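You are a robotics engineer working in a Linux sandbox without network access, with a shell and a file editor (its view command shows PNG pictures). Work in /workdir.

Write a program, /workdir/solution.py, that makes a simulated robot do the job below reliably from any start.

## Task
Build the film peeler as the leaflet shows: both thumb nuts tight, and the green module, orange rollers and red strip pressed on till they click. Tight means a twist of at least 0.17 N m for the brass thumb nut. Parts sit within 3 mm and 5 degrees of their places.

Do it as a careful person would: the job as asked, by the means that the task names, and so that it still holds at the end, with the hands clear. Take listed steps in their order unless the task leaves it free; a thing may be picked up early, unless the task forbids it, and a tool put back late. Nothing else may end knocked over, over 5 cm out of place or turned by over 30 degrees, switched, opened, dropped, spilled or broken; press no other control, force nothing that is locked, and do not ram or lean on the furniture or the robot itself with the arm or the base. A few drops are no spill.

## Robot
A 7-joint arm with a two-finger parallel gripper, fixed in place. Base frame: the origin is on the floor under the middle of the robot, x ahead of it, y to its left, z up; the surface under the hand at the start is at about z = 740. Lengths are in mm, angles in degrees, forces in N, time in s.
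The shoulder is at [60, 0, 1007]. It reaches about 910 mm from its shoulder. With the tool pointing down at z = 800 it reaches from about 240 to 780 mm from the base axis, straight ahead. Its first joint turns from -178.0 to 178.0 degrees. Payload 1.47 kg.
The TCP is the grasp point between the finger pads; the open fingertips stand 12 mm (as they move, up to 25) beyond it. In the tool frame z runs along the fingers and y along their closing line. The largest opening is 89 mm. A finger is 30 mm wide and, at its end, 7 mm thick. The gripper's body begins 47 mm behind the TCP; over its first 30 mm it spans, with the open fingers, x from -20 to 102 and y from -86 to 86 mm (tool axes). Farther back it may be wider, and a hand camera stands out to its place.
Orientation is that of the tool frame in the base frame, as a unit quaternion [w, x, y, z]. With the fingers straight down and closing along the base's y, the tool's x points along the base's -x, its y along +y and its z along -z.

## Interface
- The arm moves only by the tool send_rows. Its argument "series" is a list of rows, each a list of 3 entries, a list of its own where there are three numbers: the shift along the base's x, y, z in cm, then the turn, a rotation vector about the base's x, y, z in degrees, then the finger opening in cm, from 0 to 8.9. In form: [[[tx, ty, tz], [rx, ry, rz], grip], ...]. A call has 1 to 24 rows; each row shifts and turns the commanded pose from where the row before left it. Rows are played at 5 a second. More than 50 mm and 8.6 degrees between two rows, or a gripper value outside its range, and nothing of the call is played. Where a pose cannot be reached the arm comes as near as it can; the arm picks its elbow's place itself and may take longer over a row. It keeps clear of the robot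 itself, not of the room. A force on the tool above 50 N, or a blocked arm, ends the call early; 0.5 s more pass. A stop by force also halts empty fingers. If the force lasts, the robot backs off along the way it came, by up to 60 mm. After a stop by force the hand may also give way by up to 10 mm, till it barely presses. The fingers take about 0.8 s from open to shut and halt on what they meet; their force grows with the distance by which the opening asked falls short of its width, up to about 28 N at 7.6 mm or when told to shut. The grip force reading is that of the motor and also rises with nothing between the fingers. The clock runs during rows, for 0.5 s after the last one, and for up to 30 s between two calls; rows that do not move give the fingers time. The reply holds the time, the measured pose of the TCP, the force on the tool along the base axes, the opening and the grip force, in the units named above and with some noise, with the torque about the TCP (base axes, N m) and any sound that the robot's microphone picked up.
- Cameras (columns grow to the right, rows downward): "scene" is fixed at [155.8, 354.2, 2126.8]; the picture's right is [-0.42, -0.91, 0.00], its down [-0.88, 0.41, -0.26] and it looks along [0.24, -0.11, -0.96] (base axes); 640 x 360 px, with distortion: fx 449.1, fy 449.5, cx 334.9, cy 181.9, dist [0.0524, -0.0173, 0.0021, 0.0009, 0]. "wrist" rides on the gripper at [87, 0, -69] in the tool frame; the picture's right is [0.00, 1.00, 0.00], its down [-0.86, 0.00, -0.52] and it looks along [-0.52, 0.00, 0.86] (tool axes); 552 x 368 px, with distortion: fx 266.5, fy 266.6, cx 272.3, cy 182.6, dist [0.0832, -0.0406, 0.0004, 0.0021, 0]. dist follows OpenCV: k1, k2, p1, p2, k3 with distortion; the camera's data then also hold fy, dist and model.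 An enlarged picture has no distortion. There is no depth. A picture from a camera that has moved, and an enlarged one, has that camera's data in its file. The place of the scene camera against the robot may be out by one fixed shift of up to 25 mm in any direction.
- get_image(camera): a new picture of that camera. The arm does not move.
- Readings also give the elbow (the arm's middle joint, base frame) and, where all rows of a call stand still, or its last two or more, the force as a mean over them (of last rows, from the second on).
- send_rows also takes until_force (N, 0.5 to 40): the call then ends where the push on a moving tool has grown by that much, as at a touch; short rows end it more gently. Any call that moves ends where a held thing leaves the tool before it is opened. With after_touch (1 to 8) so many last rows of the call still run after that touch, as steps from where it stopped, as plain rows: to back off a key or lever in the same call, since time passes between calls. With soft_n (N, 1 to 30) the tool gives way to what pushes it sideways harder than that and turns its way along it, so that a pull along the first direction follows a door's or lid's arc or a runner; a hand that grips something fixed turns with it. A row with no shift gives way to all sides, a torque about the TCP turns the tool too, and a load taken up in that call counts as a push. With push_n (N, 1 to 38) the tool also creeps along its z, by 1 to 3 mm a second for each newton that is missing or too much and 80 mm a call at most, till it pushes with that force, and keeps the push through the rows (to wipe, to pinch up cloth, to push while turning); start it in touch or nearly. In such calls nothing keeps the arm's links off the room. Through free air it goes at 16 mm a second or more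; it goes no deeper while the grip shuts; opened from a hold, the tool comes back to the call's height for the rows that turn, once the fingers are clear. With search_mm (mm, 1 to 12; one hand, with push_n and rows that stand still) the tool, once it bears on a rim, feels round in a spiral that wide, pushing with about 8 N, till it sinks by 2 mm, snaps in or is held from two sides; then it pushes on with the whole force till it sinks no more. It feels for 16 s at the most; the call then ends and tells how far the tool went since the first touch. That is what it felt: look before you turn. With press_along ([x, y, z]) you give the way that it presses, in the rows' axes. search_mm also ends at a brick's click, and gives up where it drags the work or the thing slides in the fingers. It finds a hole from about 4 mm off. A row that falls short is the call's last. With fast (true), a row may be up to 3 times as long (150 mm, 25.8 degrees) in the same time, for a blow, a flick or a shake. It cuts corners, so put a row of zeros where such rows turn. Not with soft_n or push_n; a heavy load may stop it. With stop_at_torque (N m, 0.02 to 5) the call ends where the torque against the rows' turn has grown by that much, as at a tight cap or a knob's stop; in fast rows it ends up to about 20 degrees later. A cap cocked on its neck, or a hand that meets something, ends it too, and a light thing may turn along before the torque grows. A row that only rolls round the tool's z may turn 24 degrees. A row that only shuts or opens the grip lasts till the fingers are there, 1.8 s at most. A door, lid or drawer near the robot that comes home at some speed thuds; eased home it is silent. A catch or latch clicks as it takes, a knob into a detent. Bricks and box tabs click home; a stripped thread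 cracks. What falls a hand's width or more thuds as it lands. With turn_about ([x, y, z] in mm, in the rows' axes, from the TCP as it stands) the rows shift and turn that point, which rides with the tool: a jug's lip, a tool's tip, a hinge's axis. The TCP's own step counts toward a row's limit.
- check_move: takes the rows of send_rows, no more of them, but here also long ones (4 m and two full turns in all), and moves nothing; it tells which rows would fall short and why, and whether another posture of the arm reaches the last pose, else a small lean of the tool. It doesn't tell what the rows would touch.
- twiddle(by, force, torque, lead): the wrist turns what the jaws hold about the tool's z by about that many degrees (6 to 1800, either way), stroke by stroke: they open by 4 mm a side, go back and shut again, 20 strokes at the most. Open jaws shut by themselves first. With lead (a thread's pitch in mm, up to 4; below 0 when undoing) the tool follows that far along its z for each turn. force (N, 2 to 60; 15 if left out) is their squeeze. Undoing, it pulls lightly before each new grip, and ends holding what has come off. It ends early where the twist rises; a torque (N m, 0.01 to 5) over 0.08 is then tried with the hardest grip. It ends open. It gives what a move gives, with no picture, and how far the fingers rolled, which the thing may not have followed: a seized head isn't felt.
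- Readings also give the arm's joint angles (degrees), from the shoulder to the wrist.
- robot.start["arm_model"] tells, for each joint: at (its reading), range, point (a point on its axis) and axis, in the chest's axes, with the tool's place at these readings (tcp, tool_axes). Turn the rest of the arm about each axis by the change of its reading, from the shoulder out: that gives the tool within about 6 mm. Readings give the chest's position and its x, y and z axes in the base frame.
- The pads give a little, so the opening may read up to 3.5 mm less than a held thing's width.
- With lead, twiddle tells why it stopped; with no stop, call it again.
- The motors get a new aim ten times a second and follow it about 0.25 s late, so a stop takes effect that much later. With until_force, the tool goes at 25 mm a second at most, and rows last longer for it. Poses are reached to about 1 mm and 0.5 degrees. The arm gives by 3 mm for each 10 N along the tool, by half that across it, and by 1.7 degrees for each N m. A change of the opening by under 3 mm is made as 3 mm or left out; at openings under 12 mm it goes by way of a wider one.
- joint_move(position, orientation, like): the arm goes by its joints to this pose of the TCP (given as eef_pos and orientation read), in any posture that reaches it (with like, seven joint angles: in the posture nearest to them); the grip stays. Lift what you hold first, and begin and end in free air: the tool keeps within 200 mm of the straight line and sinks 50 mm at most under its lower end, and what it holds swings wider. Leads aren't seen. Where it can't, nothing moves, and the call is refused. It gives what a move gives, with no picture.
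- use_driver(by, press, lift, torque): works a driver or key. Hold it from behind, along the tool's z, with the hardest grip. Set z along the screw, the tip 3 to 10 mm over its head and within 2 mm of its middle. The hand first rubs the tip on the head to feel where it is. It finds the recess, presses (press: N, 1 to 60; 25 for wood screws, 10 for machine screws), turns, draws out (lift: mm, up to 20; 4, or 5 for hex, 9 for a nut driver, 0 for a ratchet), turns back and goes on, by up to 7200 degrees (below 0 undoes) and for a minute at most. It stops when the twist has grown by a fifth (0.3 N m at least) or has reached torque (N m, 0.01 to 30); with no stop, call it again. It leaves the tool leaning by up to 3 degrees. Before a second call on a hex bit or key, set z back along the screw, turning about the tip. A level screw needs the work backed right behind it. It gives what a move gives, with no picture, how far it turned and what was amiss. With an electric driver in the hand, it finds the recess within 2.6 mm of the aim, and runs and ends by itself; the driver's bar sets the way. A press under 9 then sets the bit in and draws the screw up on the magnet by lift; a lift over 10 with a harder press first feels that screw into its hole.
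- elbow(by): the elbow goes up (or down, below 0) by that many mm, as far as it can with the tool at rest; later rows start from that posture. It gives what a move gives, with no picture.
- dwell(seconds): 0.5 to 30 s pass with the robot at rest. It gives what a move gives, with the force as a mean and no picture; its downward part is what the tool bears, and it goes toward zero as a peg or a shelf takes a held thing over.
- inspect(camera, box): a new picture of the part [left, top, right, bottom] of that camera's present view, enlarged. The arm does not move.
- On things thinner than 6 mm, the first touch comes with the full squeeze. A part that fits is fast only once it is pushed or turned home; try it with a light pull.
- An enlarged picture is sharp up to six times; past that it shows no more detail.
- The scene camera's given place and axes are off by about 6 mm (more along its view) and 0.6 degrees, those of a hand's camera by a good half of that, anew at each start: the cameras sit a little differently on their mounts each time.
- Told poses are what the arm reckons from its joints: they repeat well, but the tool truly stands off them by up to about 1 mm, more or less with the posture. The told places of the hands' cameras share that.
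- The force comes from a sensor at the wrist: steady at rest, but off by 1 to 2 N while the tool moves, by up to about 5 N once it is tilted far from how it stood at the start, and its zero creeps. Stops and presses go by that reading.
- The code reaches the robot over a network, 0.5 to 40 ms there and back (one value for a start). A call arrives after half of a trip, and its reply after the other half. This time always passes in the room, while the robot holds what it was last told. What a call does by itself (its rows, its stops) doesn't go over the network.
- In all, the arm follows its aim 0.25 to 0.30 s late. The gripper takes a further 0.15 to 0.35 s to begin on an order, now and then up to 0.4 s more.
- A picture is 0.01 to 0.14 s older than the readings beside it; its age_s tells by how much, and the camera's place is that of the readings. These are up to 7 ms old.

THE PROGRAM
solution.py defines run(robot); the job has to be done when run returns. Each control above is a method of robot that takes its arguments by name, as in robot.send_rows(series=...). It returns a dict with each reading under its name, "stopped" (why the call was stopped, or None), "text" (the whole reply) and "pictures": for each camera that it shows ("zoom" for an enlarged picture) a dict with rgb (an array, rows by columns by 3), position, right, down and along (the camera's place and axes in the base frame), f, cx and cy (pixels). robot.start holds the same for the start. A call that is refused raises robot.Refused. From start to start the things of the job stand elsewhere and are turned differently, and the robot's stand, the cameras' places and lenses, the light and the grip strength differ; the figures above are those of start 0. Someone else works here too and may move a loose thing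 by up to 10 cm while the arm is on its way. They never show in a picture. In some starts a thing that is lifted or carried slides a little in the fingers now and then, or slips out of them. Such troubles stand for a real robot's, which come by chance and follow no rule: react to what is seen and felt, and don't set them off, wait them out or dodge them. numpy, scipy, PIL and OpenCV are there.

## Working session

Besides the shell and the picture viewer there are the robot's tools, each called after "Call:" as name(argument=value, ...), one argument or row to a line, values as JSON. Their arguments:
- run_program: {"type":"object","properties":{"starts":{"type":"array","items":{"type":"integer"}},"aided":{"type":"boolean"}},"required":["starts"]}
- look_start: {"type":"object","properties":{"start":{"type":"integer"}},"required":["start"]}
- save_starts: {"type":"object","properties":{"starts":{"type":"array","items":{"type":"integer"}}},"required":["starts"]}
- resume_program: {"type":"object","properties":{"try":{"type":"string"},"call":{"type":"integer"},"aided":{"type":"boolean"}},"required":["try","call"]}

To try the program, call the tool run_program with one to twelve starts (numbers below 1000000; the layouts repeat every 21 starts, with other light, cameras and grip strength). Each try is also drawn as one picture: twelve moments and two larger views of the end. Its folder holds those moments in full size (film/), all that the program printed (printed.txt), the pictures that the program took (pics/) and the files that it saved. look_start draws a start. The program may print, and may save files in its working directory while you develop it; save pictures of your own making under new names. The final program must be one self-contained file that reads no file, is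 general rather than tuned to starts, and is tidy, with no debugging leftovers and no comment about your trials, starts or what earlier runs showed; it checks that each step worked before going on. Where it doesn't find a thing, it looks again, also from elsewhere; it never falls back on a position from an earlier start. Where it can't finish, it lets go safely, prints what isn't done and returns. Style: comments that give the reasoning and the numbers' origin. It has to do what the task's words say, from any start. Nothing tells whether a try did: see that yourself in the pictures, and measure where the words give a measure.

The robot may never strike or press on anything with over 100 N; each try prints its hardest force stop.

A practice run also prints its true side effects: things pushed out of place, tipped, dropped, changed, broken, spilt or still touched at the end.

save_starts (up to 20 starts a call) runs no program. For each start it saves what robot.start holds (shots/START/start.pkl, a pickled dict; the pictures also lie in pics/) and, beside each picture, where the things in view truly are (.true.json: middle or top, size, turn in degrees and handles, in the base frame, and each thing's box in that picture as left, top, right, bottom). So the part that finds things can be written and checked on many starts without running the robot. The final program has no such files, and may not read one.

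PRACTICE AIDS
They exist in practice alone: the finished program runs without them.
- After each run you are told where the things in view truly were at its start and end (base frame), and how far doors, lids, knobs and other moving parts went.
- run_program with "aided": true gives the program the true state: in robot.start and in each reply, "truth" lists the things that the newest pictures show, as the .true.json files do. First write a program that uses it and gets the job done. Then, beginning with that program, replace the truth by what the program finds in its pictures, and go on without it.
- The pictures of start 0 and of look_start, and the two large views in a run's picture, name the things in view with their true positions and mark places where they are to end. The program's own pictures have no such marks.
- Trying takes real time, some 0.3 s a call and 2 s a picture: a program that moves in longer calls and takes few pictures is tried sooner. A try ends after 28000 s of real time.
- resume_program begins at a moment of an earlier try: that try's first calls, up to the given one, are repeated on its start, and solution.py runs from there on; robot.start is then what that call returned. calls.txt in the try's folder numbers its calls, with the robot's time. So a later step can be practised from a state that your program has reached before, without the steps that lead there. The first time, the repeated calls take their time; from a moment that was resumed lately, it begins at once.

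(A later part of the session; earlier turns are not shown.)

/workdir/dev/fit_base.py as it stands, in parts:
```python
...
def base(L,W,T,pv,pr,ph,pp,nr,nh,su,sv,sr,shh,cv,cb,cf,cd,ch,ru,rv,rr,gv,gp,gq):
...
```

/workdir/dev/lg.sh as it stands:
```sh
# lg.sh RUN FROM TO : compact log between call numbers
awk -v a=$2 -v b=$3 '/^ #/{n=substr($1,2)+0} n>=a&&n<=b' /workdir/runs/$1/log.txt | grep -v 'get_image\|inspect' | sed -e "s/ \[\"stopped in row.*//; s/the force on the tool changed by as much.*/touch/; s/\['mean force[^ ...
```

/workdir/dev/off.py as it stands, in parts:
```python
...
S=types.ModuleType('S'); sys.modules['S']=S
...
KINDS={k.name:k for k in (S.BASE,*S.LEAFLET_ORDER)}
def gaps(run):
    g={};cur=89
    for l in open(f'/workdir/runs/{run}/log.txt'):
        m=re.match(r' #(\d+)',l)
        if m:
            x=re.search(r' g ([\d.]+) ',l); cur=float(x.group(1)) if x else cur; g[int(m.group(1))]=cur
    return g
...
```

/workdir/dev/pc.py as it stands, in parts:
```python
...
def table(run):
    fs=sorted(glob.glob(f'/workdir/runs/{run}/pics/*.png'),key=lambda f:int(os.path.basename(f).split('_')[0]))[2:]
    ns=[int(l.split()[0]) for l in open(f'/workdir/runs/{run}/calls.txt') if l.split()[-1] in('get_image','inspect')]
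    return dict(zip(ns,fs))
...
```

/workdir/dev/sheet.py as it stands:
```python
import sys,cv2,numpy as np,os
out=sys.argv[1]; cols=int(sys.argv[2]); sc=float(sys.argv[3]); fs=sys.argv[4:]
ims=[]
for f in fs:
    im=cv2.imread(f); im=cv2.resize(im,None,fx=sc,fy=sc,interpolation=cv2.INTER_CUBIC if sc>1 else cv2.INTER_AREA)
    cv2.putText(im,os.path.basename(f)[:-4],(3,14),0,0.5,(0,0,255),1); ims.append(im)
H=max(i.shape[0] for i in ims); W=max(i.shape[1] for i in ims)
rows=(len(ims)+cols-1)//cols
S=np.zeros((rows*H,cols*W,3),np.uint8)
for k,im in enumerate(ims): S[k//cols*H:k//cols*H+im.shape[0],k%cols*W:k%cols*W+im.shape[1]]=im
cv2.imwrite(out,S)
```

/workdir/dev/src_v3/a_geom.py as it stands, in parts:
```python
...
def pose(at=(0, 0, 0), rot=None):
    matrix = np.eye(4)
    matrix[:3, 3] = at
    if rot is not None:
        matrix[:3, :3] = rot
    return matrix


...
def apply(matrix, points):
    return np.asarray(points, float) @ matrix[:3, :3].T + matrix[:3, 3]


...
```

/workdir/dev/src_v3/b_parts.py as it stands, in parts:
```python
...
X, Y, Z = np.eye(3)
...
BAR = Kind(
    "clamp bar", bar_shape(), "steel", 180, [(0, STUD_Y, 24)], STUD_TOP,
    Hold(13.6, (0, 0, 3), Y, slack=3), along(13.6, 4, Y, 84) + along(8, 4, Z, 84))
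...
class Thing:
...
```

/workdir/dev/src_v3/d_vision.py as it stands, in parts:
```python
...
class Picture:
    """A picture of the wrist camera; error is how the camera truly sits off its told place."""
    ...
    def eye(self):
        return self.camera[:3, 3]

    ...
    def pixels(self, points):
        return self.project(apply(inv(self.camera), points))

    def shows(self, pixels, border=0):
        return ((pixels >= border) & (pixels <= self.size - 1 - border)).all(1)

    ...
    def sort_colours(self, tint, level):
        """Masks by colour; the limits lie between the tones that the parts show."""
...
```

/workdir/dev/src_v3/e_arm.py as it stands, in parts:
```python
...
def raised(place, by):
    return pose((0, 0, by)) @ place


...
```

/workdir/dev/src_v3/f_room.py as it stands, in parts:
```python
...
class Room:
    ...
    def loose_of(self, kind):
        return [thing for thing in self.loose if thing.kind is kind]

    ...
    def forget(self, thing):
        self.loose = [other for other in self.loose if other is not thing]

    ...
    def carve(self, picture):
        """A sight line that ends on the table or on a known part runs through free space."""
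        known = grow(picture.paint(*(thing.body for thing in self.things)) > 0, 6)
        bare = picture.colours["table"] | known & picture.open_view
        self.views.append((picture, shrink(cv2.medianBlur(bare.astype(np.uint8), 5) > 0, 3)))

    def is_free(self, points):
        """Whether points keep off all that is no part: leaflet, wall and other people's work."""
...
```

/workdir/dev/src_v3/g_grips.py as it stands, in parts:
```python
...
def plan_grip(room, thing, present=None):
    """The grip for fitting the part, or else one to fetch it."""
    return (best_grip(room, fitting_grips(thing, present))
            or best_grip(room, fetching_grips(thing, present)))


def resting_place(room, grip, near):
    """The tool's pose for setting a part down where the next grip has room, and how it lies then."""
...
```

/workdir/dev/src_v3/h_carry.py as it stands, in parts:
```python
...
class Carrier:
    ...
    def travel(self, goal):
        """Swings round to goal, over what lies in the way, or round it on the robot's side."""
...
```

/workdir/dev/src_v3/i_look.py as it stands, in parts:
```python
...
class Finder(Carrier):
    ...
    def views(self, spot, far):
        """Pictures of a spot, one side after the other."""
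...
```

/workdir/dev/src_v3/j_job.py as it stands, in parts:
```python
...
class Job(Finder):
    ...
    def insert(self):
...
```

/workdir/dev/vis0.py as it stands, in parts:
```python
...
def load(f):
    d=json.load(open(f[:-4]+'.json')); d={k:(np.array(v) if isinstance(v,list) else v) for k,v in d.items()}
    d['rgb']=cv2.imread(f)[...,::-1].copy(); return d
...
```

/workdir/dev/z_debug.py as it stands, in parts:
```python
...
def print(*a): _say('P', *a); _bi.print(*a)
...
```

```bash
cd /workdir; sh dev/lg.sh 014_start4 399 480 230 | grep -v '^N    c'; grep '^survey' runs/014_start4/log.txt | cut -c1-900
```

```text
 #399 send4 t1019  [575.2, 152.6, 867.4] F [-0.5, 0.1, 0.3] g 20.9 j [10, 19, 7, 110, -3, 51, 19]  
  fit orange roller [-0.45  0.67 -0.68  0.1   0.01  0.  ] score 0.87 n91 l0
choose -> roller(886,-87,740 y170 l0 s0.94) FETCH w13.9 at0 op24 tilt30 roll27 end30 left0 cost6.3 cpu0
 #402 send18 t1023  [817.3, -112.0, 857.9] F [-0.2, 0.2, 0.8] g 23.5 j [-23, 52, 18, 71, 5, 34, -38]  
  fit orange roller [ 1.77 -2.97  0.    0.    0.    0.  ] score 0.15 n85 l0
  fit orange roller [-1.97 -0.33  0.    0.   -0.    0.  ] score 0.00 n1 l180
approach -> AGAIN lost=roller(886,-87,740 y170 l0 s0.94) cpu0
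SEARCH roller(886,-87,740 y170 l0 s0.94)
 #405 send4 t1025  [817.8, -111.5, 919.6] F [-0.1, 0.6, 0.8] g 23.5 j [-22, 47, 17, 68, 5, 41, -36]  
 #406 send14 t1029  [807.8, -29.1, 980.8] F [-0.3, 0.3, 1.1] g 88.4 j [32, 41, -40, 84, -10, 28, 50]  
LOOK_ROUND [876.31 -44.23 750.29]
 #408 send12 t1032  [792.5, -38.9, 822.4] F [-2.5, 0.7, 3.6] g 89.1 j [14, 55, -28, 101, -19, -36, 36]  
UNTWIST 
 #411 send8 t1034  [793.1, -39.3, 957.9] F [0.1, 0.2, 0.4] g 88.4 j [9, 34, -21, 104, -31, -21, 37]  
 #412 join t1037  [508.9, -23.9, 1000.7] F [-0.3, 0.1, 0.9] g 88.4 j [2, -5, -5, 117, -1, 68, 1]  
 #413 send17 t1041  [797.2, -68.4, 820.2] F [-0.6, 0.4, 0.9] g 88.4 j [-48, 66, 53, 99, 4, -17, -61]  
 #416 send6 t1043  [820.8, -71.6, 839.3] F [-0.6, 0.4, 0.0] g 88.4 j [-36, 56, 38, 84, 7, 14, -55]  
look_round -> None cpu5
LOOK_ROUND [ 932.35 -108.99  750.29]
 #419 send7 t1050  [851.1, -127.0, 819.9] F [-1.5, -0.4, 2.9] g 88.4 j [-42, 71, 50, 80, 7, -8, -62]  
 #422 send6 t1053  [875.0, -133.0, 839.9] F [-0.3, 0.4, 0.8] g 88.4 j [-29, 68, 32, 56, 6, 26, -52]  
look_round -> roller(898,-109,740 y-127 l0 s0.67) cpu3
choose -> roller(898,-109,740 y-127 l0 s0.67) FETCH w20.8 at0 op31 tilt40 roll6 end40 left0 cost6.4 cpu0
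 #425 send7 t1059  [827.0, -105.8, 847.8] F [-0.5, 0.6, 0.7] g 30.4 j [-12, 48, 6, 84, 9, 8, -17]  
  fit orange roller [ 2.13  0.49 -0.    0.    0.   -0.01] score 0.23 n101 l0
approach -> AGAIN lost=roller(898,-109,740 y-127 l0 s0.67) cpu0
SEARCH roller(898,-109,740 y-127 l0 s0.67)
 #428 send4 t1061  [826.8, -106.3, 917.9] F [0.1, 0.6, 0.9] g 30.4 j [-11, 42, 4, 83, 9, 16, -16]  
 #429 send10 t1064  [821.0, -48.7, 981.1] F [0.3, 0.7, 0.9] g 88.4 j [32, 45, -44, 80, 0, 29, 44]  
LOOK_ROUND [841.05 -72.28 750.29]
 #431 send10 t1067  [786.6, -66.6, 844.6] F [-0.3, 0.3, 1.2] g 88.4 j [-3, 41, -2, 98, 6, 1, -4]  
 #434 send9 t1070  [784.0, -96.7, 838.4] F [-0.5, 0.5, 0.9] g 88.4 j [-48, 55, 45, 94, -8, 9, -45]  
 #437 send8 t1073  [824.0, -80.2, 856.3] F [0.0, 0.4, 0.7] g 88.4 j [-22, 62, 28, 50, -14, 56, -35]  
look_round -> None cpu4
LOOK_ROUND [981.22 -85.08 750.29]
look_round -> None cpu0
 #440 send11 t1079  [821.6, -98.0, 987.5] F [-0.3, 0.4, 0.6] g 88.4 j [-18, 36, 13, 82, -15, 24, 9]  
LOOK_ROUND [ 901.78 -114.57  750.29]
 #442 send14 t1083  [818.8, -102.6, 820.2] F [-0.5, 0.8, 1.1] g 88.4 j [1, 56, -15, 93, -14, -29, 23]  
UNTWIST 
 #445 send8 t1085  [818.7, -103.2, 958.3] F [-0.2, 0.4, 0.8] g 88.4 j [-4, 38, -9, 97, -21, -16, 23]  
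 #446 join t1088  [505.6, -60.2, 1000.0] F [-0.4, 0.7, 1.3] g 88.4 j [-6, -5, -1, 117, 0, 68, 0]  
 #447 send18 t1092  [820.7, -131.6, 820.2] F [-0.2, 0.5, 0.6] g 88.4 j [-48, 68, 50, 90, 2, -13, -58]  
 #450 send6 t1094  [843.8, -137.4, 839.0] F [-0.2, 0.3, 0.3] g 88.4 j [-37, 62, 37, 72, 2, 19, -52]  
look_round -> roller(901,-112,740 y-106 l0 s0.57) cpu4
choose -> roller(901,-112,740 y-106 l0 s0.57) FETCH w20.8 at0 op31 tilt40 roll5 end40 left0 cost6.4 cpu0
 #453 send8 t1100  [829.5, -109.0, 847.6] F [-0.3, 0.7, 0.6] g 31.2 j [-12, 49, 5, 83, 7, 8, -14]  
  fit orange roller [-0.15  0.46  0.   -0.    0.    0.01] score 0.52 n101 l0
approach -> ok cpu0
TAKE roller(901,-112,740 y-106 l0 s0.52) FETCH w20.8 at0 op31 tilt40 roll5 end40 left0 cost6.3
 #456 send3 t1102  [875.2, -111.2, 796.8] F [-4.0, 0.4, 5.3] g 31.9 j [-10, 65, 4, 63, 6, 12, -13]  
 #457 send8 t1103 {uf: 3} [876.4, -112.4, 793.9] F [-0.6, -0.7, 1.6] g 31.2 j [-10, 66, 4, 62, 6, 12, -13] STOP row 3: touch 
 #458 send2 t1104  [875.7, -110.7, 793.2] F [-0.5, -0.6, 1.9] g 31.2 j [-10, 65, 4, 62, 6, 12, -13]  
 #459 send4 t1106  [846.3, -109.4, 827.5] F [-0.3, 0.5, 0.6] g 31.2 j [-11, 54, 5, 77, 6, 9, -13]  
P Setback: the fingers met something on their way to the orange roller.
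SEARCH roller(901,-112,740 y-106 l0 s0.52)
 #460 send5 t1107  [846.0, -109.1, 918.5] F [-0.1, 0.6, 0.6] g 31.2 j [-11, 46, 3, 76, 6, 19, -12]  
 #461 send10 t1111  [824.2, -52.4, 980.0] F [0.0, 0.6, 1.0] g 88.9 j [29, 45, -41, 78, -2, 30, 45]  
LOOK_ROUND [ 911.36 -123.19  750.29]
 #463 send12 t1114  [828.6, -110.9, 820.6] F [0.4, 0.6, 0.9] g 88.9 j [0, 58, -15, 90, -14, -28, 23]  
UNTWIST 
 #466 send8 t1116  [828.5, -110.8, 958.5] F [0.0, 0.2, 0.9] g 88.9 j [-6, 40, -7, 94, -21, -15, 22]  
 #467 join t1119  [504.4, -63.6, 1000.1] F [-0.7, -0.1, 1.1] g 88.9 j [-8, -5, 0, 118, 0, 67, 0]  
 #468 send18 t1123  [830.2, -140.3, 820.2] F [0.2, 0.3, 0.8] g 88.9 j [-46, 69, 49, 87, -1, -11, -54]  
 #471 send6 t1125  [853.9, -145.1, 839.2] F [-0.1, 0.6, 0.8] g 88.9 j [-36, 65, 37, 66, 0, 22, -49]  
look_round -> roller(910,-123,740 y-112 l0 s0.74) cpu4
choose -> roller(910,-123,740 y-112 l0 s0.74) FETCH w13.9 at0 op24 tilt50 roll24 end50 left0 cost8.4 cpu0
 #474 send4 t1131  [827.9, -143.9, 845.9] F [-0.2, 0.3, 0.8] g 24.4 j [-41, 58, 39, 84, 2, 5, -47]  
  fit orange roller [ 0.24 -0.06  0.   -0.   -0.    0.01] score 0.72 n101 l0
approach -> ok cpu0
TAKE roller(910,-123,740 y-112 l0 s0.72) FETCH w13.9 at0 op24 tilt50 roll24 end50 left0 cost8.0
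 #477 send3 t1133  [880.0, -131.3, 801.8] F [-0.3, 0.6, 0.4] g 24.4 j [-30, 72, 35, 62, 1, 10, -47]  
 #478 send8 t1135 {uf: 3} [890.1, -128.0, 793.5] F [-0.4, 0.3, 0.9] g 24.4 j [-28, 75, 34, 56, 1, 12, -46] STOP row 6: touch 
 #479 send2 t1136  [889.0, -127.6, 792.8] F [0.3, 0.4, 0.7] g 24.4 j [-28, 75, 34, 56, 1, 11, -46]  
 #480 send4 t1138  [855.9, -136.7, 821.8] F [-0.3, 0.0, 0.7] g 24.4 j [-36, 65, 37, 73, 2, 6, -47]  
P Setback: the fingers met something on their way to the orange roller.
SEARCH roller(910,-123,740 y-112 l0 s0.72)
survey -> ['bar(772,468,740 y155 l0 s0.99)', 'frame(507,416,740 y82 l0 s0.94)', 'module(651,377,740 y-42 l0 s0.91)', 'roller(582,-102,740 y165 l0 s0.91)', 'roller(698,16,740 y95 l0 s0.82)', 'roller(769,-80,740 y139 l0 s0.92)', 'roller(885,-86,740 y140 l0 s0.90)', 'roller(481,104,740 y17 l0 s0.90)', 'roller(429,-161,740 y29 l0 s0.97)', 'roller(691,-181,740 y75 l0 s0.89)', 'roller(777,-188,740 y165 l0 s0.93)', 'strip(712,128,740 y65 l0 s0.99)', 'servo(470,6,740 y179 l0 s0.90)', 'servo(584,-178,740 y-110 l0 s0.81)', 'servo(699,-124,740 y-150 l0 s0.77)', 'servo(608,11,740 y-79 l0 s0.87)', 'nut(623,576,740 y84 l0 s0.96)', 'nut(472,208,740 y73 l0 s0.96)'] cpu8
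```

```bash
cd /workdir; cat dev/pc.py; python3 dev/sheet.py pics/s.png 3 0.8 $(python3 dev/pc.py 014_start4 403 404 407 426 430 441 454 455 462)
```

```text
"pc.py RUN call... -> picture files of these calls"
import sys,glob,os
def table(run):
    fs=sorted(glob.glob(f'/workdir/runs/{run}/pics/*.png'),key=lambda f:int(os.path.basename(f).split('_')[0]))[2:]
    ns=[int(l.split()[0]) for l in open(f'/workdir/runs/{run}/calls.txt') if l.split()[-1] in('get_image','inspect')]
    return dict(zip(ns,fs))
if __name__=='__main__':
    t=table(sys.argv[1]); print(' '.join(t[int(n)] for n in sys.argv[2:]))
```

View /workdir/pics/s.png

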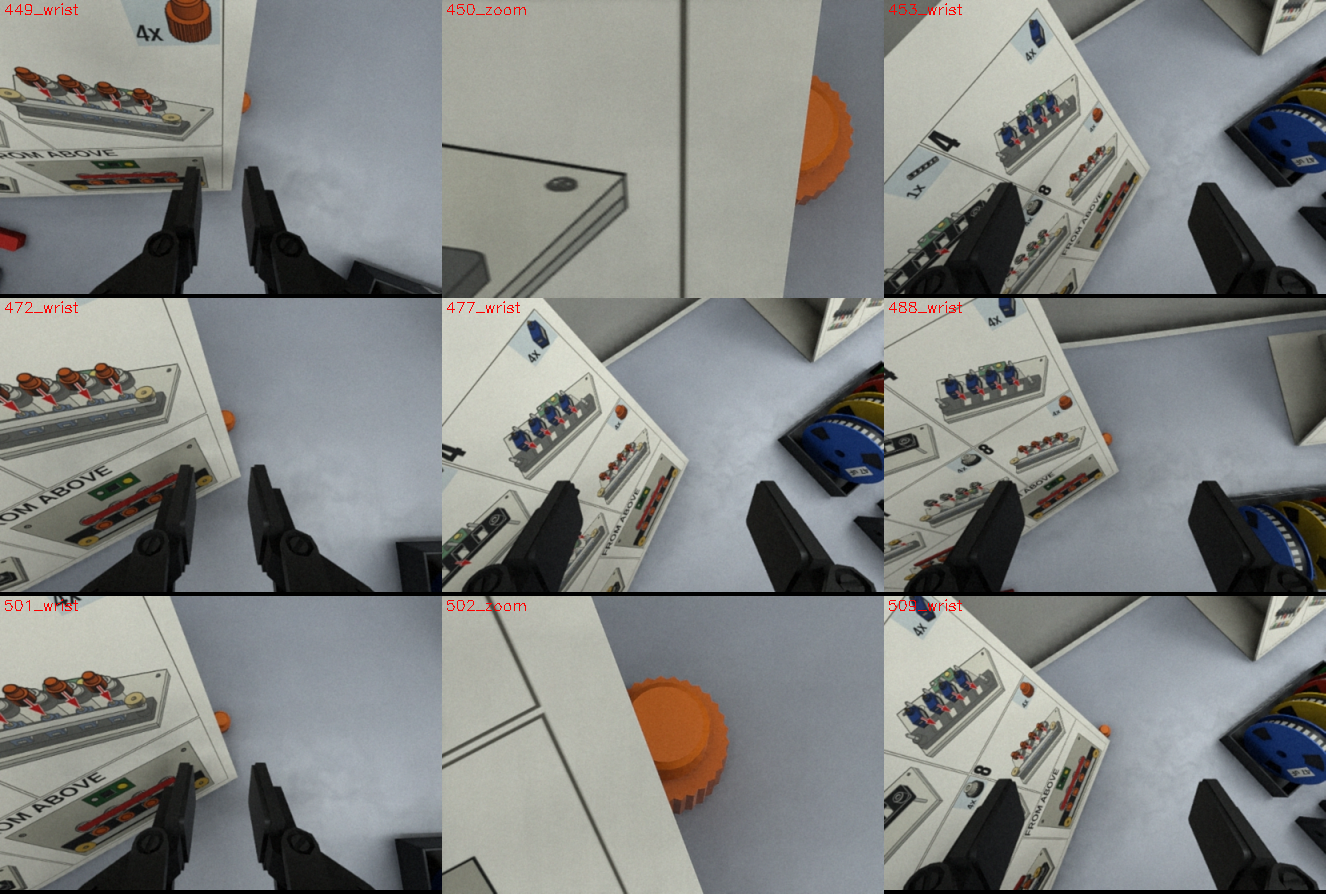

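```bash
cd /workdir; python3 - <<'E'
import json,glob
for s in range(20):
    for f in sorted(glob.glob(f'shots/{s}/pics/*scene.true.json')):
        d=json.load(open(f)); d=d if isinstance(d,list) else d.get('things',d)
        print(s,[(t['name'],t.get('middle'),t.get('turn',t.get('turned')),t.get('size')) for t in d if 'leaflet' in t['name'] or 'base' in t['name']], len(d))
E
ls shots/4/pics; python3 -c "
import json;print(json.load(open('/workdir/shots/4/pics/000_scene.true.json')))" | cut -c1-600
```

```text
0 [] 16
1 [] 16
2 [] 16
3 [] 16
4 [] 16
5 [] 16
6 [] 16
7 [] 16
8 [] 16
9 [] 16
10 [] 16
11 [] 16
12 [] 16
13 [] 16
14 [] 16
15 [] 16
16 [] 16
17 [] 16
18 [] 16
19 [] 16
000_scene.json
000_scene.png
000_scene.true.json
000_wrist.json
000_wrist.png
000_wrist.true.json
{'time_s': 0.0, 'things': [{'name': 'servo frame', 'centre': [507.0, 416.0, 752.0], 'size': [202.0, 44.0, 24.0], 'yaw': 82.0, 'tilt': 0, 'foot_top_z': [740.0, 764.0], 'box': [176, 179, 271, 221]}, {'name': 'clamp bar', 'centre': [772.0, 468.0, 744.0], 'size': [198.0, 14.0, 8.0], 'yaw': -25.0, 'tilt': 0, 'foot_top_z': [740.0, 748.0], 'box': [192, 47, 246, 121]}, {'name': 'blue servo', 'centre': [583.0, -178.0, 757.0], 'size': [18.0, 32.0, 34.0], 'yaw': -109.0, 'tilt': 0, 'foot_top_z': [740.0, 774.0], 'box': [493, 184, 510, 203]}, {'name': 'black pinch roller', 'centre': [428.0, -161.0, 750.0], 
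```

View /workdir/runs/014_start4/film.png

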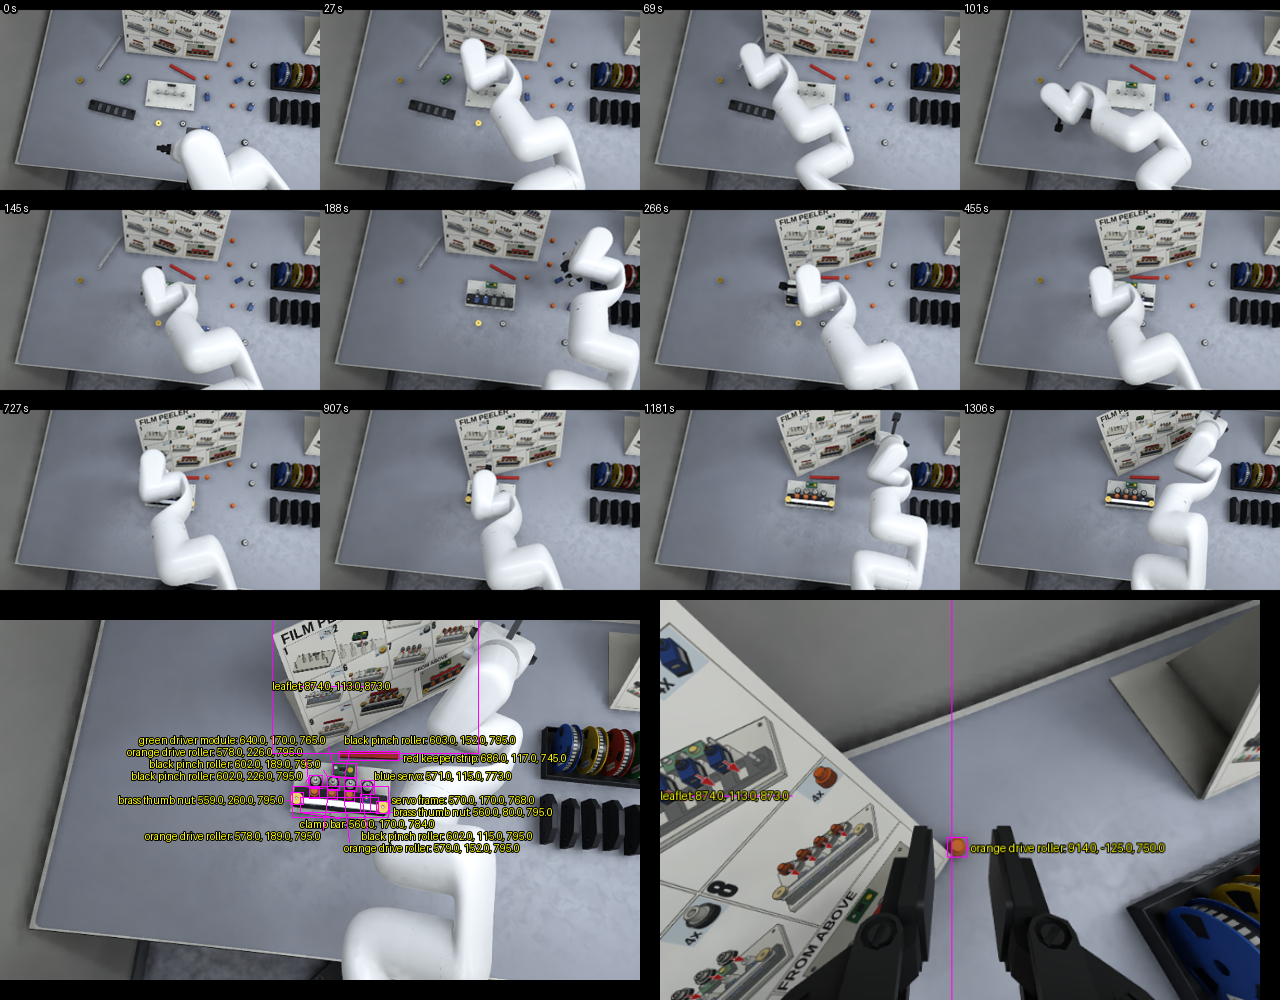

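```bash
cd /workdir; sh dev/lg.sh 014_start4 95 175 200 | grep -v '^N    c\|^  fit'
```

```text
 #95 send8 t156 {uf: 3} [468.7, 7.4, 778.5] F [-0.4, -0.2, 0.2] g 24.9 j [-2, 9, 2, 142, -1, 29, 94]  
 #96 send2 t158  [468.6, 7.4, 778.6] F [-0.3, 0.0, 0.4] g 18.0 j [-2, 9, 2, 142, -1, 29, 94]  
INSERT servo
 #97 send22 t163  [570.5, 188.7, 817.1] F [-0.3, -0.2, -0.1] g 18.0 j [4, 26, 18, 110, -11, 46, 28]  
 #100 send2 t164  [569.2, 189.3, 809.7] F [-0.4, 0.2, -0.1] g 18.0 j [4, 26, 17, 110, -11, 45, 28]  
 #101 send10 t167 {uf: 3} [569.8, 189.2, 800.7] F [-0.1, -0.3, -0.1] g 18.0 j [5, 28, 17, 110, -11, 44, 29]  
 #102 send6 t168 {uf: 4} [569.9, 189.2, 794.8] F [0.0, -0.1, 0.9] g 18.0 j [3, 29, 19, 110, -13, 43, 30] STOP row 5: touch 
N    lowered 0.19
N    home 0.19
 #103 send2 t170  [569.8, 189.2, 794.8] F [-0.2, -0.5, 0.5] g 24.9 j [3, 29, 19, 110, -13, 43, 30]  
 #104 send4 t171  [569.0, 189.4, 839.6] F [-0.6, 0.0, 0.1] g 24.9 j [2, 24, 20, 109, -11, 49, 29]  
choose -> servo(697,-124,740 y30 l0 s0.75) FIT w17.9 at0 op25 tilt0 roll131 end0 left0 cost2.2 cpu0
 #107 send24 t177  [696.9, -118.5, 874.3] F [-0.2, -0.3, -0.1] g 24.9 j [-31, 44, 32, 74, -23, 68, -117]  
 #108 send3 t178  [697.6, -123.7, 878.6] F [-0.3, -0.2, 0.3] g 24.9 j [-32, 44, 32, 73, -24, 69, -119]  
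approach -> AGAIN lost=None cpu1
choose -> servo(698,-123,740 y-149 l0 s0.95) FIT w17.9 at0 op25 tilt0 roll-49 end0 left0 cost0.8 cpu0
 #111 send24 t184  [697.8, -124.2, 879.1] F [0.0, 0.2, 0.1] g 24.9 j [-18, 41, 10, 74, -7, 66, 0]  
 #112 send14 t188  [698.0, -123.8, 878.3] F [-0.5, -0.2, 0.5] g 24.9 j [-11, 40, 0, 74, 0, 66, 48]  
approach -> ok cpu1
TAKE servo(698,-124,740 y-150 l0 s0.98) FIT w17.9 at0 op25 tilt0 roll-49 end0 left0 cost0.0
 #115 send3 t190  [697.4, -123.7, 807.8] F [-0.1, 0.0, 0.3] g 24.9 j [-11, 45, 0, 78, 0, 57, 48]  
 #116 send8 t192 {uf: 3} [696.9, -124.1, 779.0] F [-0.2, -0.1, 0.0] g 24.9 j [-12, 48, 1, 79, -1, 54, 49]  
 #117 send2 t194  [697.0, -124.1, 779.0] F [-0.2, -0.1, 0.2] g 18.0 j [-12, 48, 1, 79, -1, 54, 49]  
INSERT servo
 #118 send24 t200  [570.3, 151.4, 825.5] F [0.0, 0.0, 0.6] g 18.0 j [1, 23, 16, 113, -9, 46, 23]  
 #119 send1 t200  [570.5, 151.9, 817.1] F [-0.1, -0.5, 0.1] g 18.0 j [1, 24, 16, 113, -9, 45, 24]  
 #122 send2 t202  [570.5, 151.7, 810.5] F [-0.4, 0.1, 0.4] g 18.0 j [2, 25, 16, 113, -10, 44, 24]  
 #123 send10 t204 {uf: 3} [570.4, 152.0, 801.6] F [0.0, -0.3, 0.0] g 18.0 j [2, 26, 16, 113, -10, 43, 24]  
 #124 send6 t206 {uf: 4} [570.8, 152.0, 794.8] F [-0.1, 0.0, 0.8] g 18.0 j [2, 26, 16, 113, -10, 42, 24] STOP row 6: touch 
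N    lowered -0.27
N    home -0.27
 #125 send2 t207  [570.7, 152.0, 794.7] F [-0.3, -0.1, 0.3] g 24.9 j [2, 26, 16, 113, -10, 42, 24]  
 #126 send4 t209  [570.0, 152.0, 840.0] F [-0.5, -0.2, 0.7] g 24.9 j [1, 22, 17, 112, -8, 48, 23]  
choose -> servo(584,-178,740 y-110 l0 s0.85) FIT w17.9 at0 op25 tilt0 roll-1 end0 left0 cost0.0 cpu0
 #129 send16 t212  [583.8, -178.2, 877.9] F [0.1, 0.1, 0.4] g 24.9 j [-22, 21, 3, 104, -1, 55, 2]  
approach -> ok cpu1
TAKE servo(583,-179,740 y-110 l0 s0.96) FIT w17.9 at0 op25 tilt0 roll-1 end0 left0 cost0.0
 #132 send3 t214  [583.5, -178.9, 808.8] F [0.0, 0.3, 0.2] g 24.9 j [-21, 27, 3, 108, -2, 45, 2]  
 #133 send8 t217 {uf: 3} [583.5, -178.9, 777.5] F [-0.2, 0.1, 0.6] g 24.9 j [-21, 31, 2, 108, -2, 41, 2]  
 #134 send2 t218  [583.3, -178.9, 778.2] F [0.0, 0.0, 0.5] g 18.0 j [-21, 30, 2, 108, -2, 41, 2]  
INSERT servo
 #135 send24 t224  [570.8, 114.5, 816.0] F [-0.2, -0.2, 0.4] g 18.0 j [-2, 22, 15, 115, -8, 43, 18]  
 #138 send2 t225  [572.0, 115.4, 808.9] F [0.1, -0.1, -0.1] g 18.0 j [-1, 23, 14, 115, -8, 42, 19]  
 #139 send9 t227 {uf: 3} [571.7, 115.1, 804.0] F [-0.6, -0.1, 0.9] g 18.0 j [-1, 24, 14, 115, -9, 42, 19] STOP row 8: touch 
N    lowered 9.69
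 #140 send6 t230 {'push_n': 8, 'search_mm': 2} [571.8, 115.2, 793.6] F [-0.3, -0.2, 0.8] g 18.0 j [-1, 25, 14, 115, -9, 41, 19] STOP row 6: it sank and bears again, or is held from two sides ['the too
N    searched -0.71
N    home -0.71
 #141 send2 t231  [571.8, 115.2, 793.5] F [-0.1, -0.1, 0.4] g 24.9 j [-1, 25, 14, 115, -9, 41, 19]  
 #142 send4 t233  [572.0, 115.0, 838.4] F [-0.1, -0.2, 0.5] g 24.9 j [-1, 20, 15, 114, -7, 47, 17]  
choose -> bar(772,468,740 y155 l0 s0.99) FETCH w13.6 at28 op33 tilt60 roll-41 end60 left0 cost13.1 cpu0
 #145 send19 t238  [648.2, 489.1, 817.7] F [0.0, 0.0, 0.3] g 32.8 j [64, 58, -24, 75, -66, 33, 114]  
approach -> ok cpu0
TAKE bar(772,468,740 y155 l0 s0.82) FETCH w13.6 at28 op33 tilt60 roll-41 end60 left0 cost12.4
 #148 send3 t239  [708.1, 483.7, 782.8] F [0.4, 0.3, 0.9] g 32.8 j [55, 71, -22, 57, -61, 32, 107]  
 #149 send8 t241 {uf: 3} [732.9, 481.6, 767.6] F [-0.1, 0.0, 0.4] g 32.8 j [50, 78, -20, 46, -58, 34, 102]  
 #150 send2 t243  [734.6, 481.9, 769.5] F [2.2, 1.3, 3.2] g 14.1 j [50, 78, -20, 45, -58, 34, 102]  
SET_DOWN ('bar(640,349,740 y141 l0 s1.00)', -73)
 #151 send14 t246  [608.0, 375.4, 779.5] F [0.0, 0.3, -0.2] g 14.3 j [66, 59, -22, 77, -49, 60, 124]  
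 #152 send14 t249 {uf: 2} [608.1, 375.7, 770.8] F [0.1, 0.4, 1.0] g 14.1 j [66, 61, -22, 77, -49, 60, 124] STOP row 10: touch 
 #153 send2 t250  [608.1, 375.6, 770.8] F [0.0, 0.2, 0.6] g 37.2 j [66, 61, -22, 77, -49, 60, 124]  
 #154 send4 t251  [577.4, 400.1, 793.3] F [0.4, 0.2, 0.6] g 37.2 j [69, 58, -22, 77, -48, 64, 124]  
choose -> bar(640,349,740 y141 l0 s1.00) FIT w13.6 at0 op20 tilt0 roll-70 end0 left0 cost1.2 cpu0
 #155 send16 t255  [640.5, 349.5, 867.9] F [0.0, 0.0, 0.2] g 20.0 j [28, 48, 5, 63, -4, 69, 72]  
approach -> ok cpu0
TAKE bar(641,350,740 y142 l0 s0.75) FIT w13.6 at0 op20 tilt0 roll-69 end0 left0 cost0.0
 #158 send3 t257  [640.8, 349.9, 797.8] F [-0.8, -0.2, 0.5] g 20.0 j [28, 53, 5, 67, -4, 61, 71]  
 #159 send8 t259 {uf: 3} [640.3, 349.9, 767.6] F [-0.1, -0.2, 0.5] g 20.0 j [28, 55, 4, 67, -5, 58, 72]  
 #160 send2 t260  [640.4, 349.9, 767.8] F [-0.3, -0.1, 0.8] g 14.1 j [28, 55, 4, 67, -5, 58, 72]  
INSERT clamp bar
 #161 send24 t266  [566.0, 178.7, 848.0] F [-0.2, -0.3, -0.1] g 14.1 j [-6, 23, 27, 110, -14, 50, -54]  
 #162 send5 t268  [560.5, 170.4, 837.7] F [-0.1, 0.0, 0.0] g 14.1 j [-10, 23, 30, 113, -16, 48, -60]  
 #165 send2 t269  [560.0, 170.0, 831.0] F [-0.1, -0.1, -0.2] g 14.1 j [-9, 24, 30, 113, -16, 47, -60]  
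 #166 send10 t271 {uf: 3} [560.0, 170.4, 821.6] F [-0.3, 0.0, 0.0] g 14.1 j [-9, 25, 30, 114, -17, 46, -59]  
 #167 send9 t274 {uf: 4} [559.9, 170.1, 809.2] F [-0.4, -0.2, 0.3] g 14.1 j [-8, 26, 29, 114, -18, 44, -58] STOP row 9: touch 
N    lowered 1.32
N    home 1.32
 #168 send2 t275  [560.0, 170.1, 809.4] F [-0.3, 0.2, 1.1] g 20.0 j [-8, 26, 29, 114, -18, 44, -58]  
 #169 send4 t276  [560.5, 169.6, 854.9] F [-0.4, 0.1, 0.5] g 20.0 j [-10, 21, 31, 112, -14, 50, -61]  
choose -> nut(471,207,740 y89 l0 s0.97) FIT w24.4 at0 op34 tilt0 roll2 end0 left0 cost0.0 cpu0
 #172 send15 t280  [471.0, 207.9, 868.6] F [-0.5, 0.1, 0.7] g 34.1 j [0, 6, 28, 128, -4, 46, 1]  
approach -> ok cpu0
TAKE nut(471,208,740 y29 l0 s0.93) FIT w24.4 at0 op34 tilt0 roll2 end0 left0 cost0.0
 #175 send3 t282  [470.5, 208.8, 798.4] F [-0.3, 0.5, 0.7] g 34.1 j [2, 15, 25, 130, -11, 36, 6]  
```

```bash
cd /workdir; python3 dev/sheet.py pics/s.png 3 0.8 $(python3 dev/pc.py 014_start4 105 113 120 127 130 136 143 146 156)
```

```text
(no output)
```

View /workdir/pics/s.png

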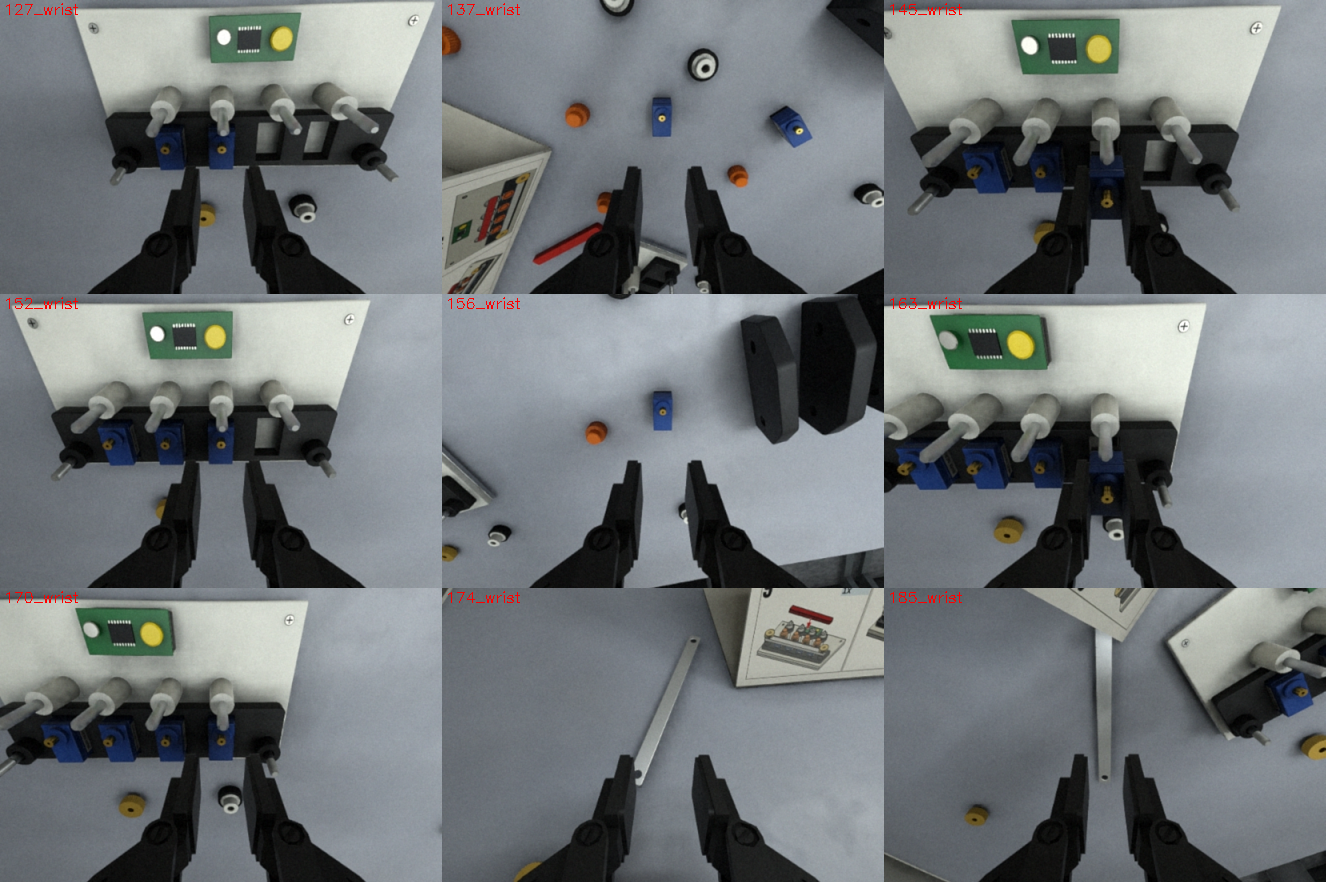

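```bash
cd /workdir; cat dev/off.py | head -60; cat dev/t_free.py; ls runs/014_start4/state_* | head -12; ls runs/014_start4/pics | head -5; grep -il 'side effect' runs/*/*.txt | head
```

```text
"offline harness: rebuild rooms of gym runs"
import sys,pickle,glob,re,os; sys.path[:0]=['/workdir/dev','/workdir']
import pc,vis0,numpy as np,cv2,types
S=types.ModuleType('S'); sys.modules['S']=S
exec(compile(''.join(open(f).read() for f in sorted(glob.glob('/workdir/src/*.py'))),'S','exec'),S.__dict__); S.note=lambda *a:None
np.set_printoptions(precision=1,suppress=True,linewidth=200)
KINDS={k.name:k for k in (S.BASE,*S.LEAFLET_ORDER)}
def gaps(run):
    g={};cur=89
    for l in open(f'/workdir/runs/{run}/log.txt'):
        m=re.match(r' #(\d+)',l)
        if m:
            x=re.search(r' g ([\d.]+) ',l); cur=float(x.group(1)) if x else cur; g[int(m.group(1))]=cur
    return g
class Run:
    def __init__(s,run):
        s.run=run; s.d=pickle.load(open(f'/workdir/runs/{run}/room.pkl','rb')); s.t=pc.table(run); s.g=gaps(run)
    def pic(s,n): return S.Picture(vis0.load(s.t[n]),s.d['error'],s.g[n])
    def room(s,detect=True):
        room=S.Room(S.Thing(S.BASE,s.d['base']),s.d['tint']); a,b=s.d['calls']
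        ps=[s.pic(n) for n in s.t if a<n<=b]; f=f'/workdir/runs/{s.run}/loose.pkl'
        if detect or not os.path.exists(f):
            for p in ps: room.update(p)
            pickle.dump([(t.kind.name,t.pose,t.score) for t in room.loose],open(f,'wb'))
        else:
            room.loose=[S.Thing(KINDS[k],p,sc) for k,p,sc in pickle.load(open(f,'rb'))]
            for p in ps: p.sort_colours(room.tint,room.level)
        for p in ps: room.carve(p)
        return room
th=lambda t: t and '%s(%.0f,%.0f,%.0f y%.0f l%.0f s%.2f)'%(t.kind.name[:6],*t.pose[:3,3],S.yaw_of(t.pose),S.lean_of(t.pose),t.score)
import sys; sys.path.insert(0,'/workdir/dev')
from off import *
def free(room,points):
    points=np.c_[np.maximum(points[:,0],360),points[:,1],np.clip(points[:,2],room.level,room.level+90)]
    ok=np.zeros(len(points),bool)
    for picture,bare in room.views:
        px=picture.pixels(points); seen=picture.shows(px)&(points[:,2]<picture.eye[2]-30)
        seen[seen]=bare[tuple(px[seen].round().astype(int).T[::-1])]; ok|=seen
    return ok
ims=[]
for a in sys.argv[1:]:
    r=Run(a if '_' in a else f'013_start{a}'); room=r.room(False); by=room.base.pose[1,3]
    xs=np.arange(1100,280,-2.); ys=np.arange(by+700,by-700,-2.); X,Y=np.meshgrid(xs,ys,indexing='ij')
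    im=np.zeros(X.shape+(3,),np.uint8)
    for h,c in ((90,(60,60,60)),(60,(110,110,110)),(30,(170,170,170)),(3,(240,240,240))):
        im[free(room,np.c_[X.ravel(),Y.ravel(),np.full(X.size,room.level+h)]).reshape(X.shape)]=c
    for t in room.things:
        c=t.corners; u=np.c_[(by+700-c[:,1])/2,(1100-c[:,0])/2].astype(np.int32)
        cv2.polylines(im,[cv2.convexHull(u)],True,(0,0,255),1)
    cv2.putText(im,a,(5,20),0,.7,(0,255,0),2); ims.append(im)
while len(ims)%2: ims.append(ims[0]*0)
cv2.imwrite('/workdir/pics/s.png',np.vstack([np.hstack(ims[i:i+2]) for i in range(0,len(ims),2)]))
runs/014_start4/state_0040.pkl
runs/014_start4/state_0056.pkl
runs/014_start4/state_0074.pkl
runs/014_start4/state_0090.pkl
runs/014_start4/state_0106.pkl
runs/014_start4/state_0110.pkl
runs/014_start4/state_0128.pkl
runs/014_start4/state_0144.pkl
runs/014_start4/state_0154.pkl
runs/014_start4/state_0171.pkl
runs/014_start4/state_0190.pkl
runs/014_start4/state_0200.pkl
000_scene.json
000_scene.png
000_wrist.json
000_wrist.png
003_wrist.json
```

```bash
cd /workdir; cat > dev/st.py <<'E'
"state(run, n): the room of a dev run at a saved state; draw(room, bodies) -> top view"
import sys; sys.path.insert(0,'/workdir/dev')
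from off import *
def state(run,n):
    fs=sorted(glob.glob(f'/workdir/runs/{run}/state_*.pkl')); f=[f for f in fs if int(f[-8:-4])<=n][-1]
    d=pickle.load(open(f,'rb')); t=pc.table(run); g=gaps(run)
    room=S.Room(S.Thing(S.BASE,d['base']),d['tint']); T=lambda L:[S.Thing(KINDS[k],*r) for k,*r in L]
    room.fitted=T(d['fitted']); room.loose=T(d['loose']); room.failures=d['failures']
    pic=lambda n:S.Picture(vis0.load(t[n]),d['error'],g[n])
    first=pickle.load(open(fs[0],'rb')); now=room.fitted,room.loose
    for i,v in enumerate(d['views']):
        e=d if i>=7 else first
        if i>=7: e=pickle.load(open([f for f in fs if int(f[-8:-4])<=v][-1],'rb'))
        room.fitted,room.loose=T(e['fitted']),T(e['loose'])
        p=pic(v); p.sort_colours(room.tint,room.level); room.carve(p)
    room.fitted,room.loose=now
    return room,pic,T(d['lost'])
def free(room,points,views=None):
    ok=np.zeros(len(points),bool)
    for picture,bare in views or room.views:
        px=picture.pixels(points); seen=picture.shows(px)&(points[:,2]<picture.eye[2]-30)
        seen[seen]=bare[tuple(px[seen].round().astype(int).T[::-1])]; ok|=seen
    return ok
def draw(room,bodies=(),views=None):
    by=room.base.pose[1,3]
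    xs=np.arange(1100,280,-2.); ys=np.arange(by+700,by-700,-2.); X,Y=np.meshgrid(xs,ys,indexing='ij')
    im=np.zeros(X.shape+(3,),np.uint8)
    for h,c in ((90,(60,60,60)),(60,(110,110,110)),(30,(170,170,170)),(3,(240,240,240))):
        im[free(room,np.c_[X.ravel(),Y.ravel(),np.full(X.size,room.level+h)],views).reshape(X.shape)]=c
    for (shape,place),col in [(t.body,(0,0,255)) for t in room.things]+[(b,(255,128,0)) for b in bodies]:
        c=S.apply(place,shape.corners); u=np.c_[(by+700-c[:,1])/2,(1100-c[:,0])/2].astype(np.int32)
        cv2.polylines(im,[cv2.convexHull(u)],True,col,1)
    return im
E
cat > /tmp/t1.py <<'E'
import sys; sys.path.insert(0,'/workdir/dev')
from st import *
room,pic,lost=state('014_start4',154)
a=draw(room); b=draw(room,views=room.views[:7])
cv2.imwrite('/workdir/pics/s.png',np.hstack([a,b]))
E
python3 /tmp/t1.py
```

```text
(no output)
```

View /workdir/pics/s.png

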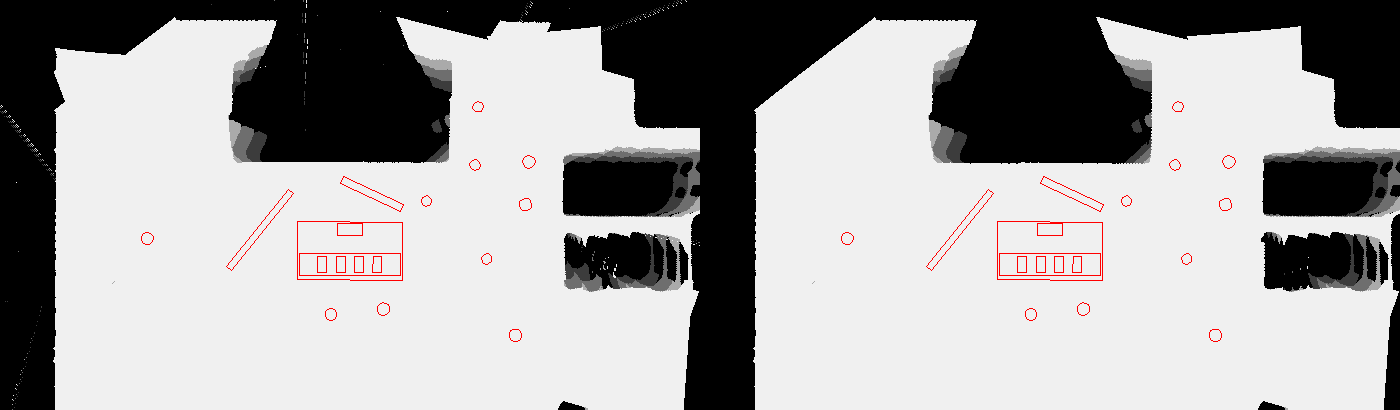

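```bash
cd /workdir; cat > /tmp/t2.py <<'E'
import sys; sys.path.insert(0,'/workdir/dev')
from st import *
room,pic,lost=state('014_start4',144)
bar=room.loose_of(S.BAR)[0]; g=S.plan_grip(room,bar); print(th(bar),g.tool[:3,3],g.ending)
tool,there=S.resting_place(room,g,bar.middle); print(th(there),tool[:3,3])
room.forget(bar)
class A: pass
c=S.Carrier.__new__(S.Carrier); c.room=room; c.held=S.Thing(S.BAR,g.in_hand); c.grip=g; c.arm=A(); c.arm.aim=c.arm.tool=g.tool; c.arm.gap=14; c.arm.is_twisted=False; c.arm.opening=0
out=[]; c.arm.play=lambda poses: out.extend(poses)
ch=c.clear_height
def f(t): h=ch(t); print('  ch',t[:3,3],h); return h
c.clear_height=f
c.travel(S.raised(tool,12))
for p in out: print(p[:3,3], room.is_free(S.apply(p@g.in_hand,S.BAR.shape.wire)), S.apply(p@g.in_hand,[[-98,0,0],[98,0,0]]).ravel())
im=draw(room,[(S.BAR.shape,p@g.in_hand) for p in out]); cv2.imwrite('/workdir/pics/s.png',cv2.resize(im[50:320,100:500],None,fx=3,fy=3))
E
python3 /tmp/t2.py
```

```text
clamp (772,468,740 y155 l0 s0.99) [734.6 480.8 767.7] 60
clamp (640,349,740 y141 l0 s1.00) [608.9 374.6 767.9]
  ch [734.6 480.8 767.7] 787.8631818099295
  ch [732.1 478.6 767.7] 787.8631818099295
  ch [724.8 472.2 767.7] 787.8631818099295
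  ch [713.2 462.1 767.7] 787.8631818099295
  ch [698.3 449.2 767.7] 787.8631818099295
  ch [681.2 434.6 767.7] 817.8631818099295
  ch [663.3 419.5 767.7] 802.8631818099295
  ch [646.  405.1 767.7] 787.8631818099295
  ch [630.9 392.5 767.7] 787.8631818099295
  ch [619.  382.8 767.7] 787.8631818099295
  ch [611.5 376.7 767.7] 787.8631818099295
  ch [608.9 374.6 767.7] 787.8631818099295
[734.6 480.8 777.8] True [872.  468.2 750.3 676.9 486.1 750.3]
[734.6 480.8 787.9] True [872.  468.2 760.4 676.9 486.1 760.4]
[732.1 478.6 787.9] True [869.4 464.3 760.4 674.4 484.6 760.4]
[724.8 472.2 787.9] True [861.5 453.1 760.4 667.3 480.2 760.4]
[713.2 462.1 798.1] True [848.7 435.6 770.7 656.3 473.2 770.7]
[698.3 449.2 817.9] True [831.5 413.3 790.4 642.3 464.3 790.4]
[681.2 434.6 817.9] False [811.1 388.1 790.4 626.6 454.1 790.4]
[663.3 419.5 817.9] True [788.9 362.3 790.4 610.5 443.5 790.4]
[646.  405.1 802.9] True [766.7 338.  775.4 595.4 433.3 775.4]
[630.9 392.5 787.9] True [746.5 317.1 760.4 582.3 424.2 760.4]
[619.  382.8 787.9] True [730.3 301.2 760.4 572.2 417.1 760.4]
[611.5 376.7 787.9] True [719.8 291.2 760.4 565.9 412.6 760.4]
[608.9 374.6 787.9] True [716.2 287.9 760.4 563.8 411.  760.4]
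[608.9 374.6 779.9] True [716.2 287.9 752.4 563.8 411.  752.4]
```

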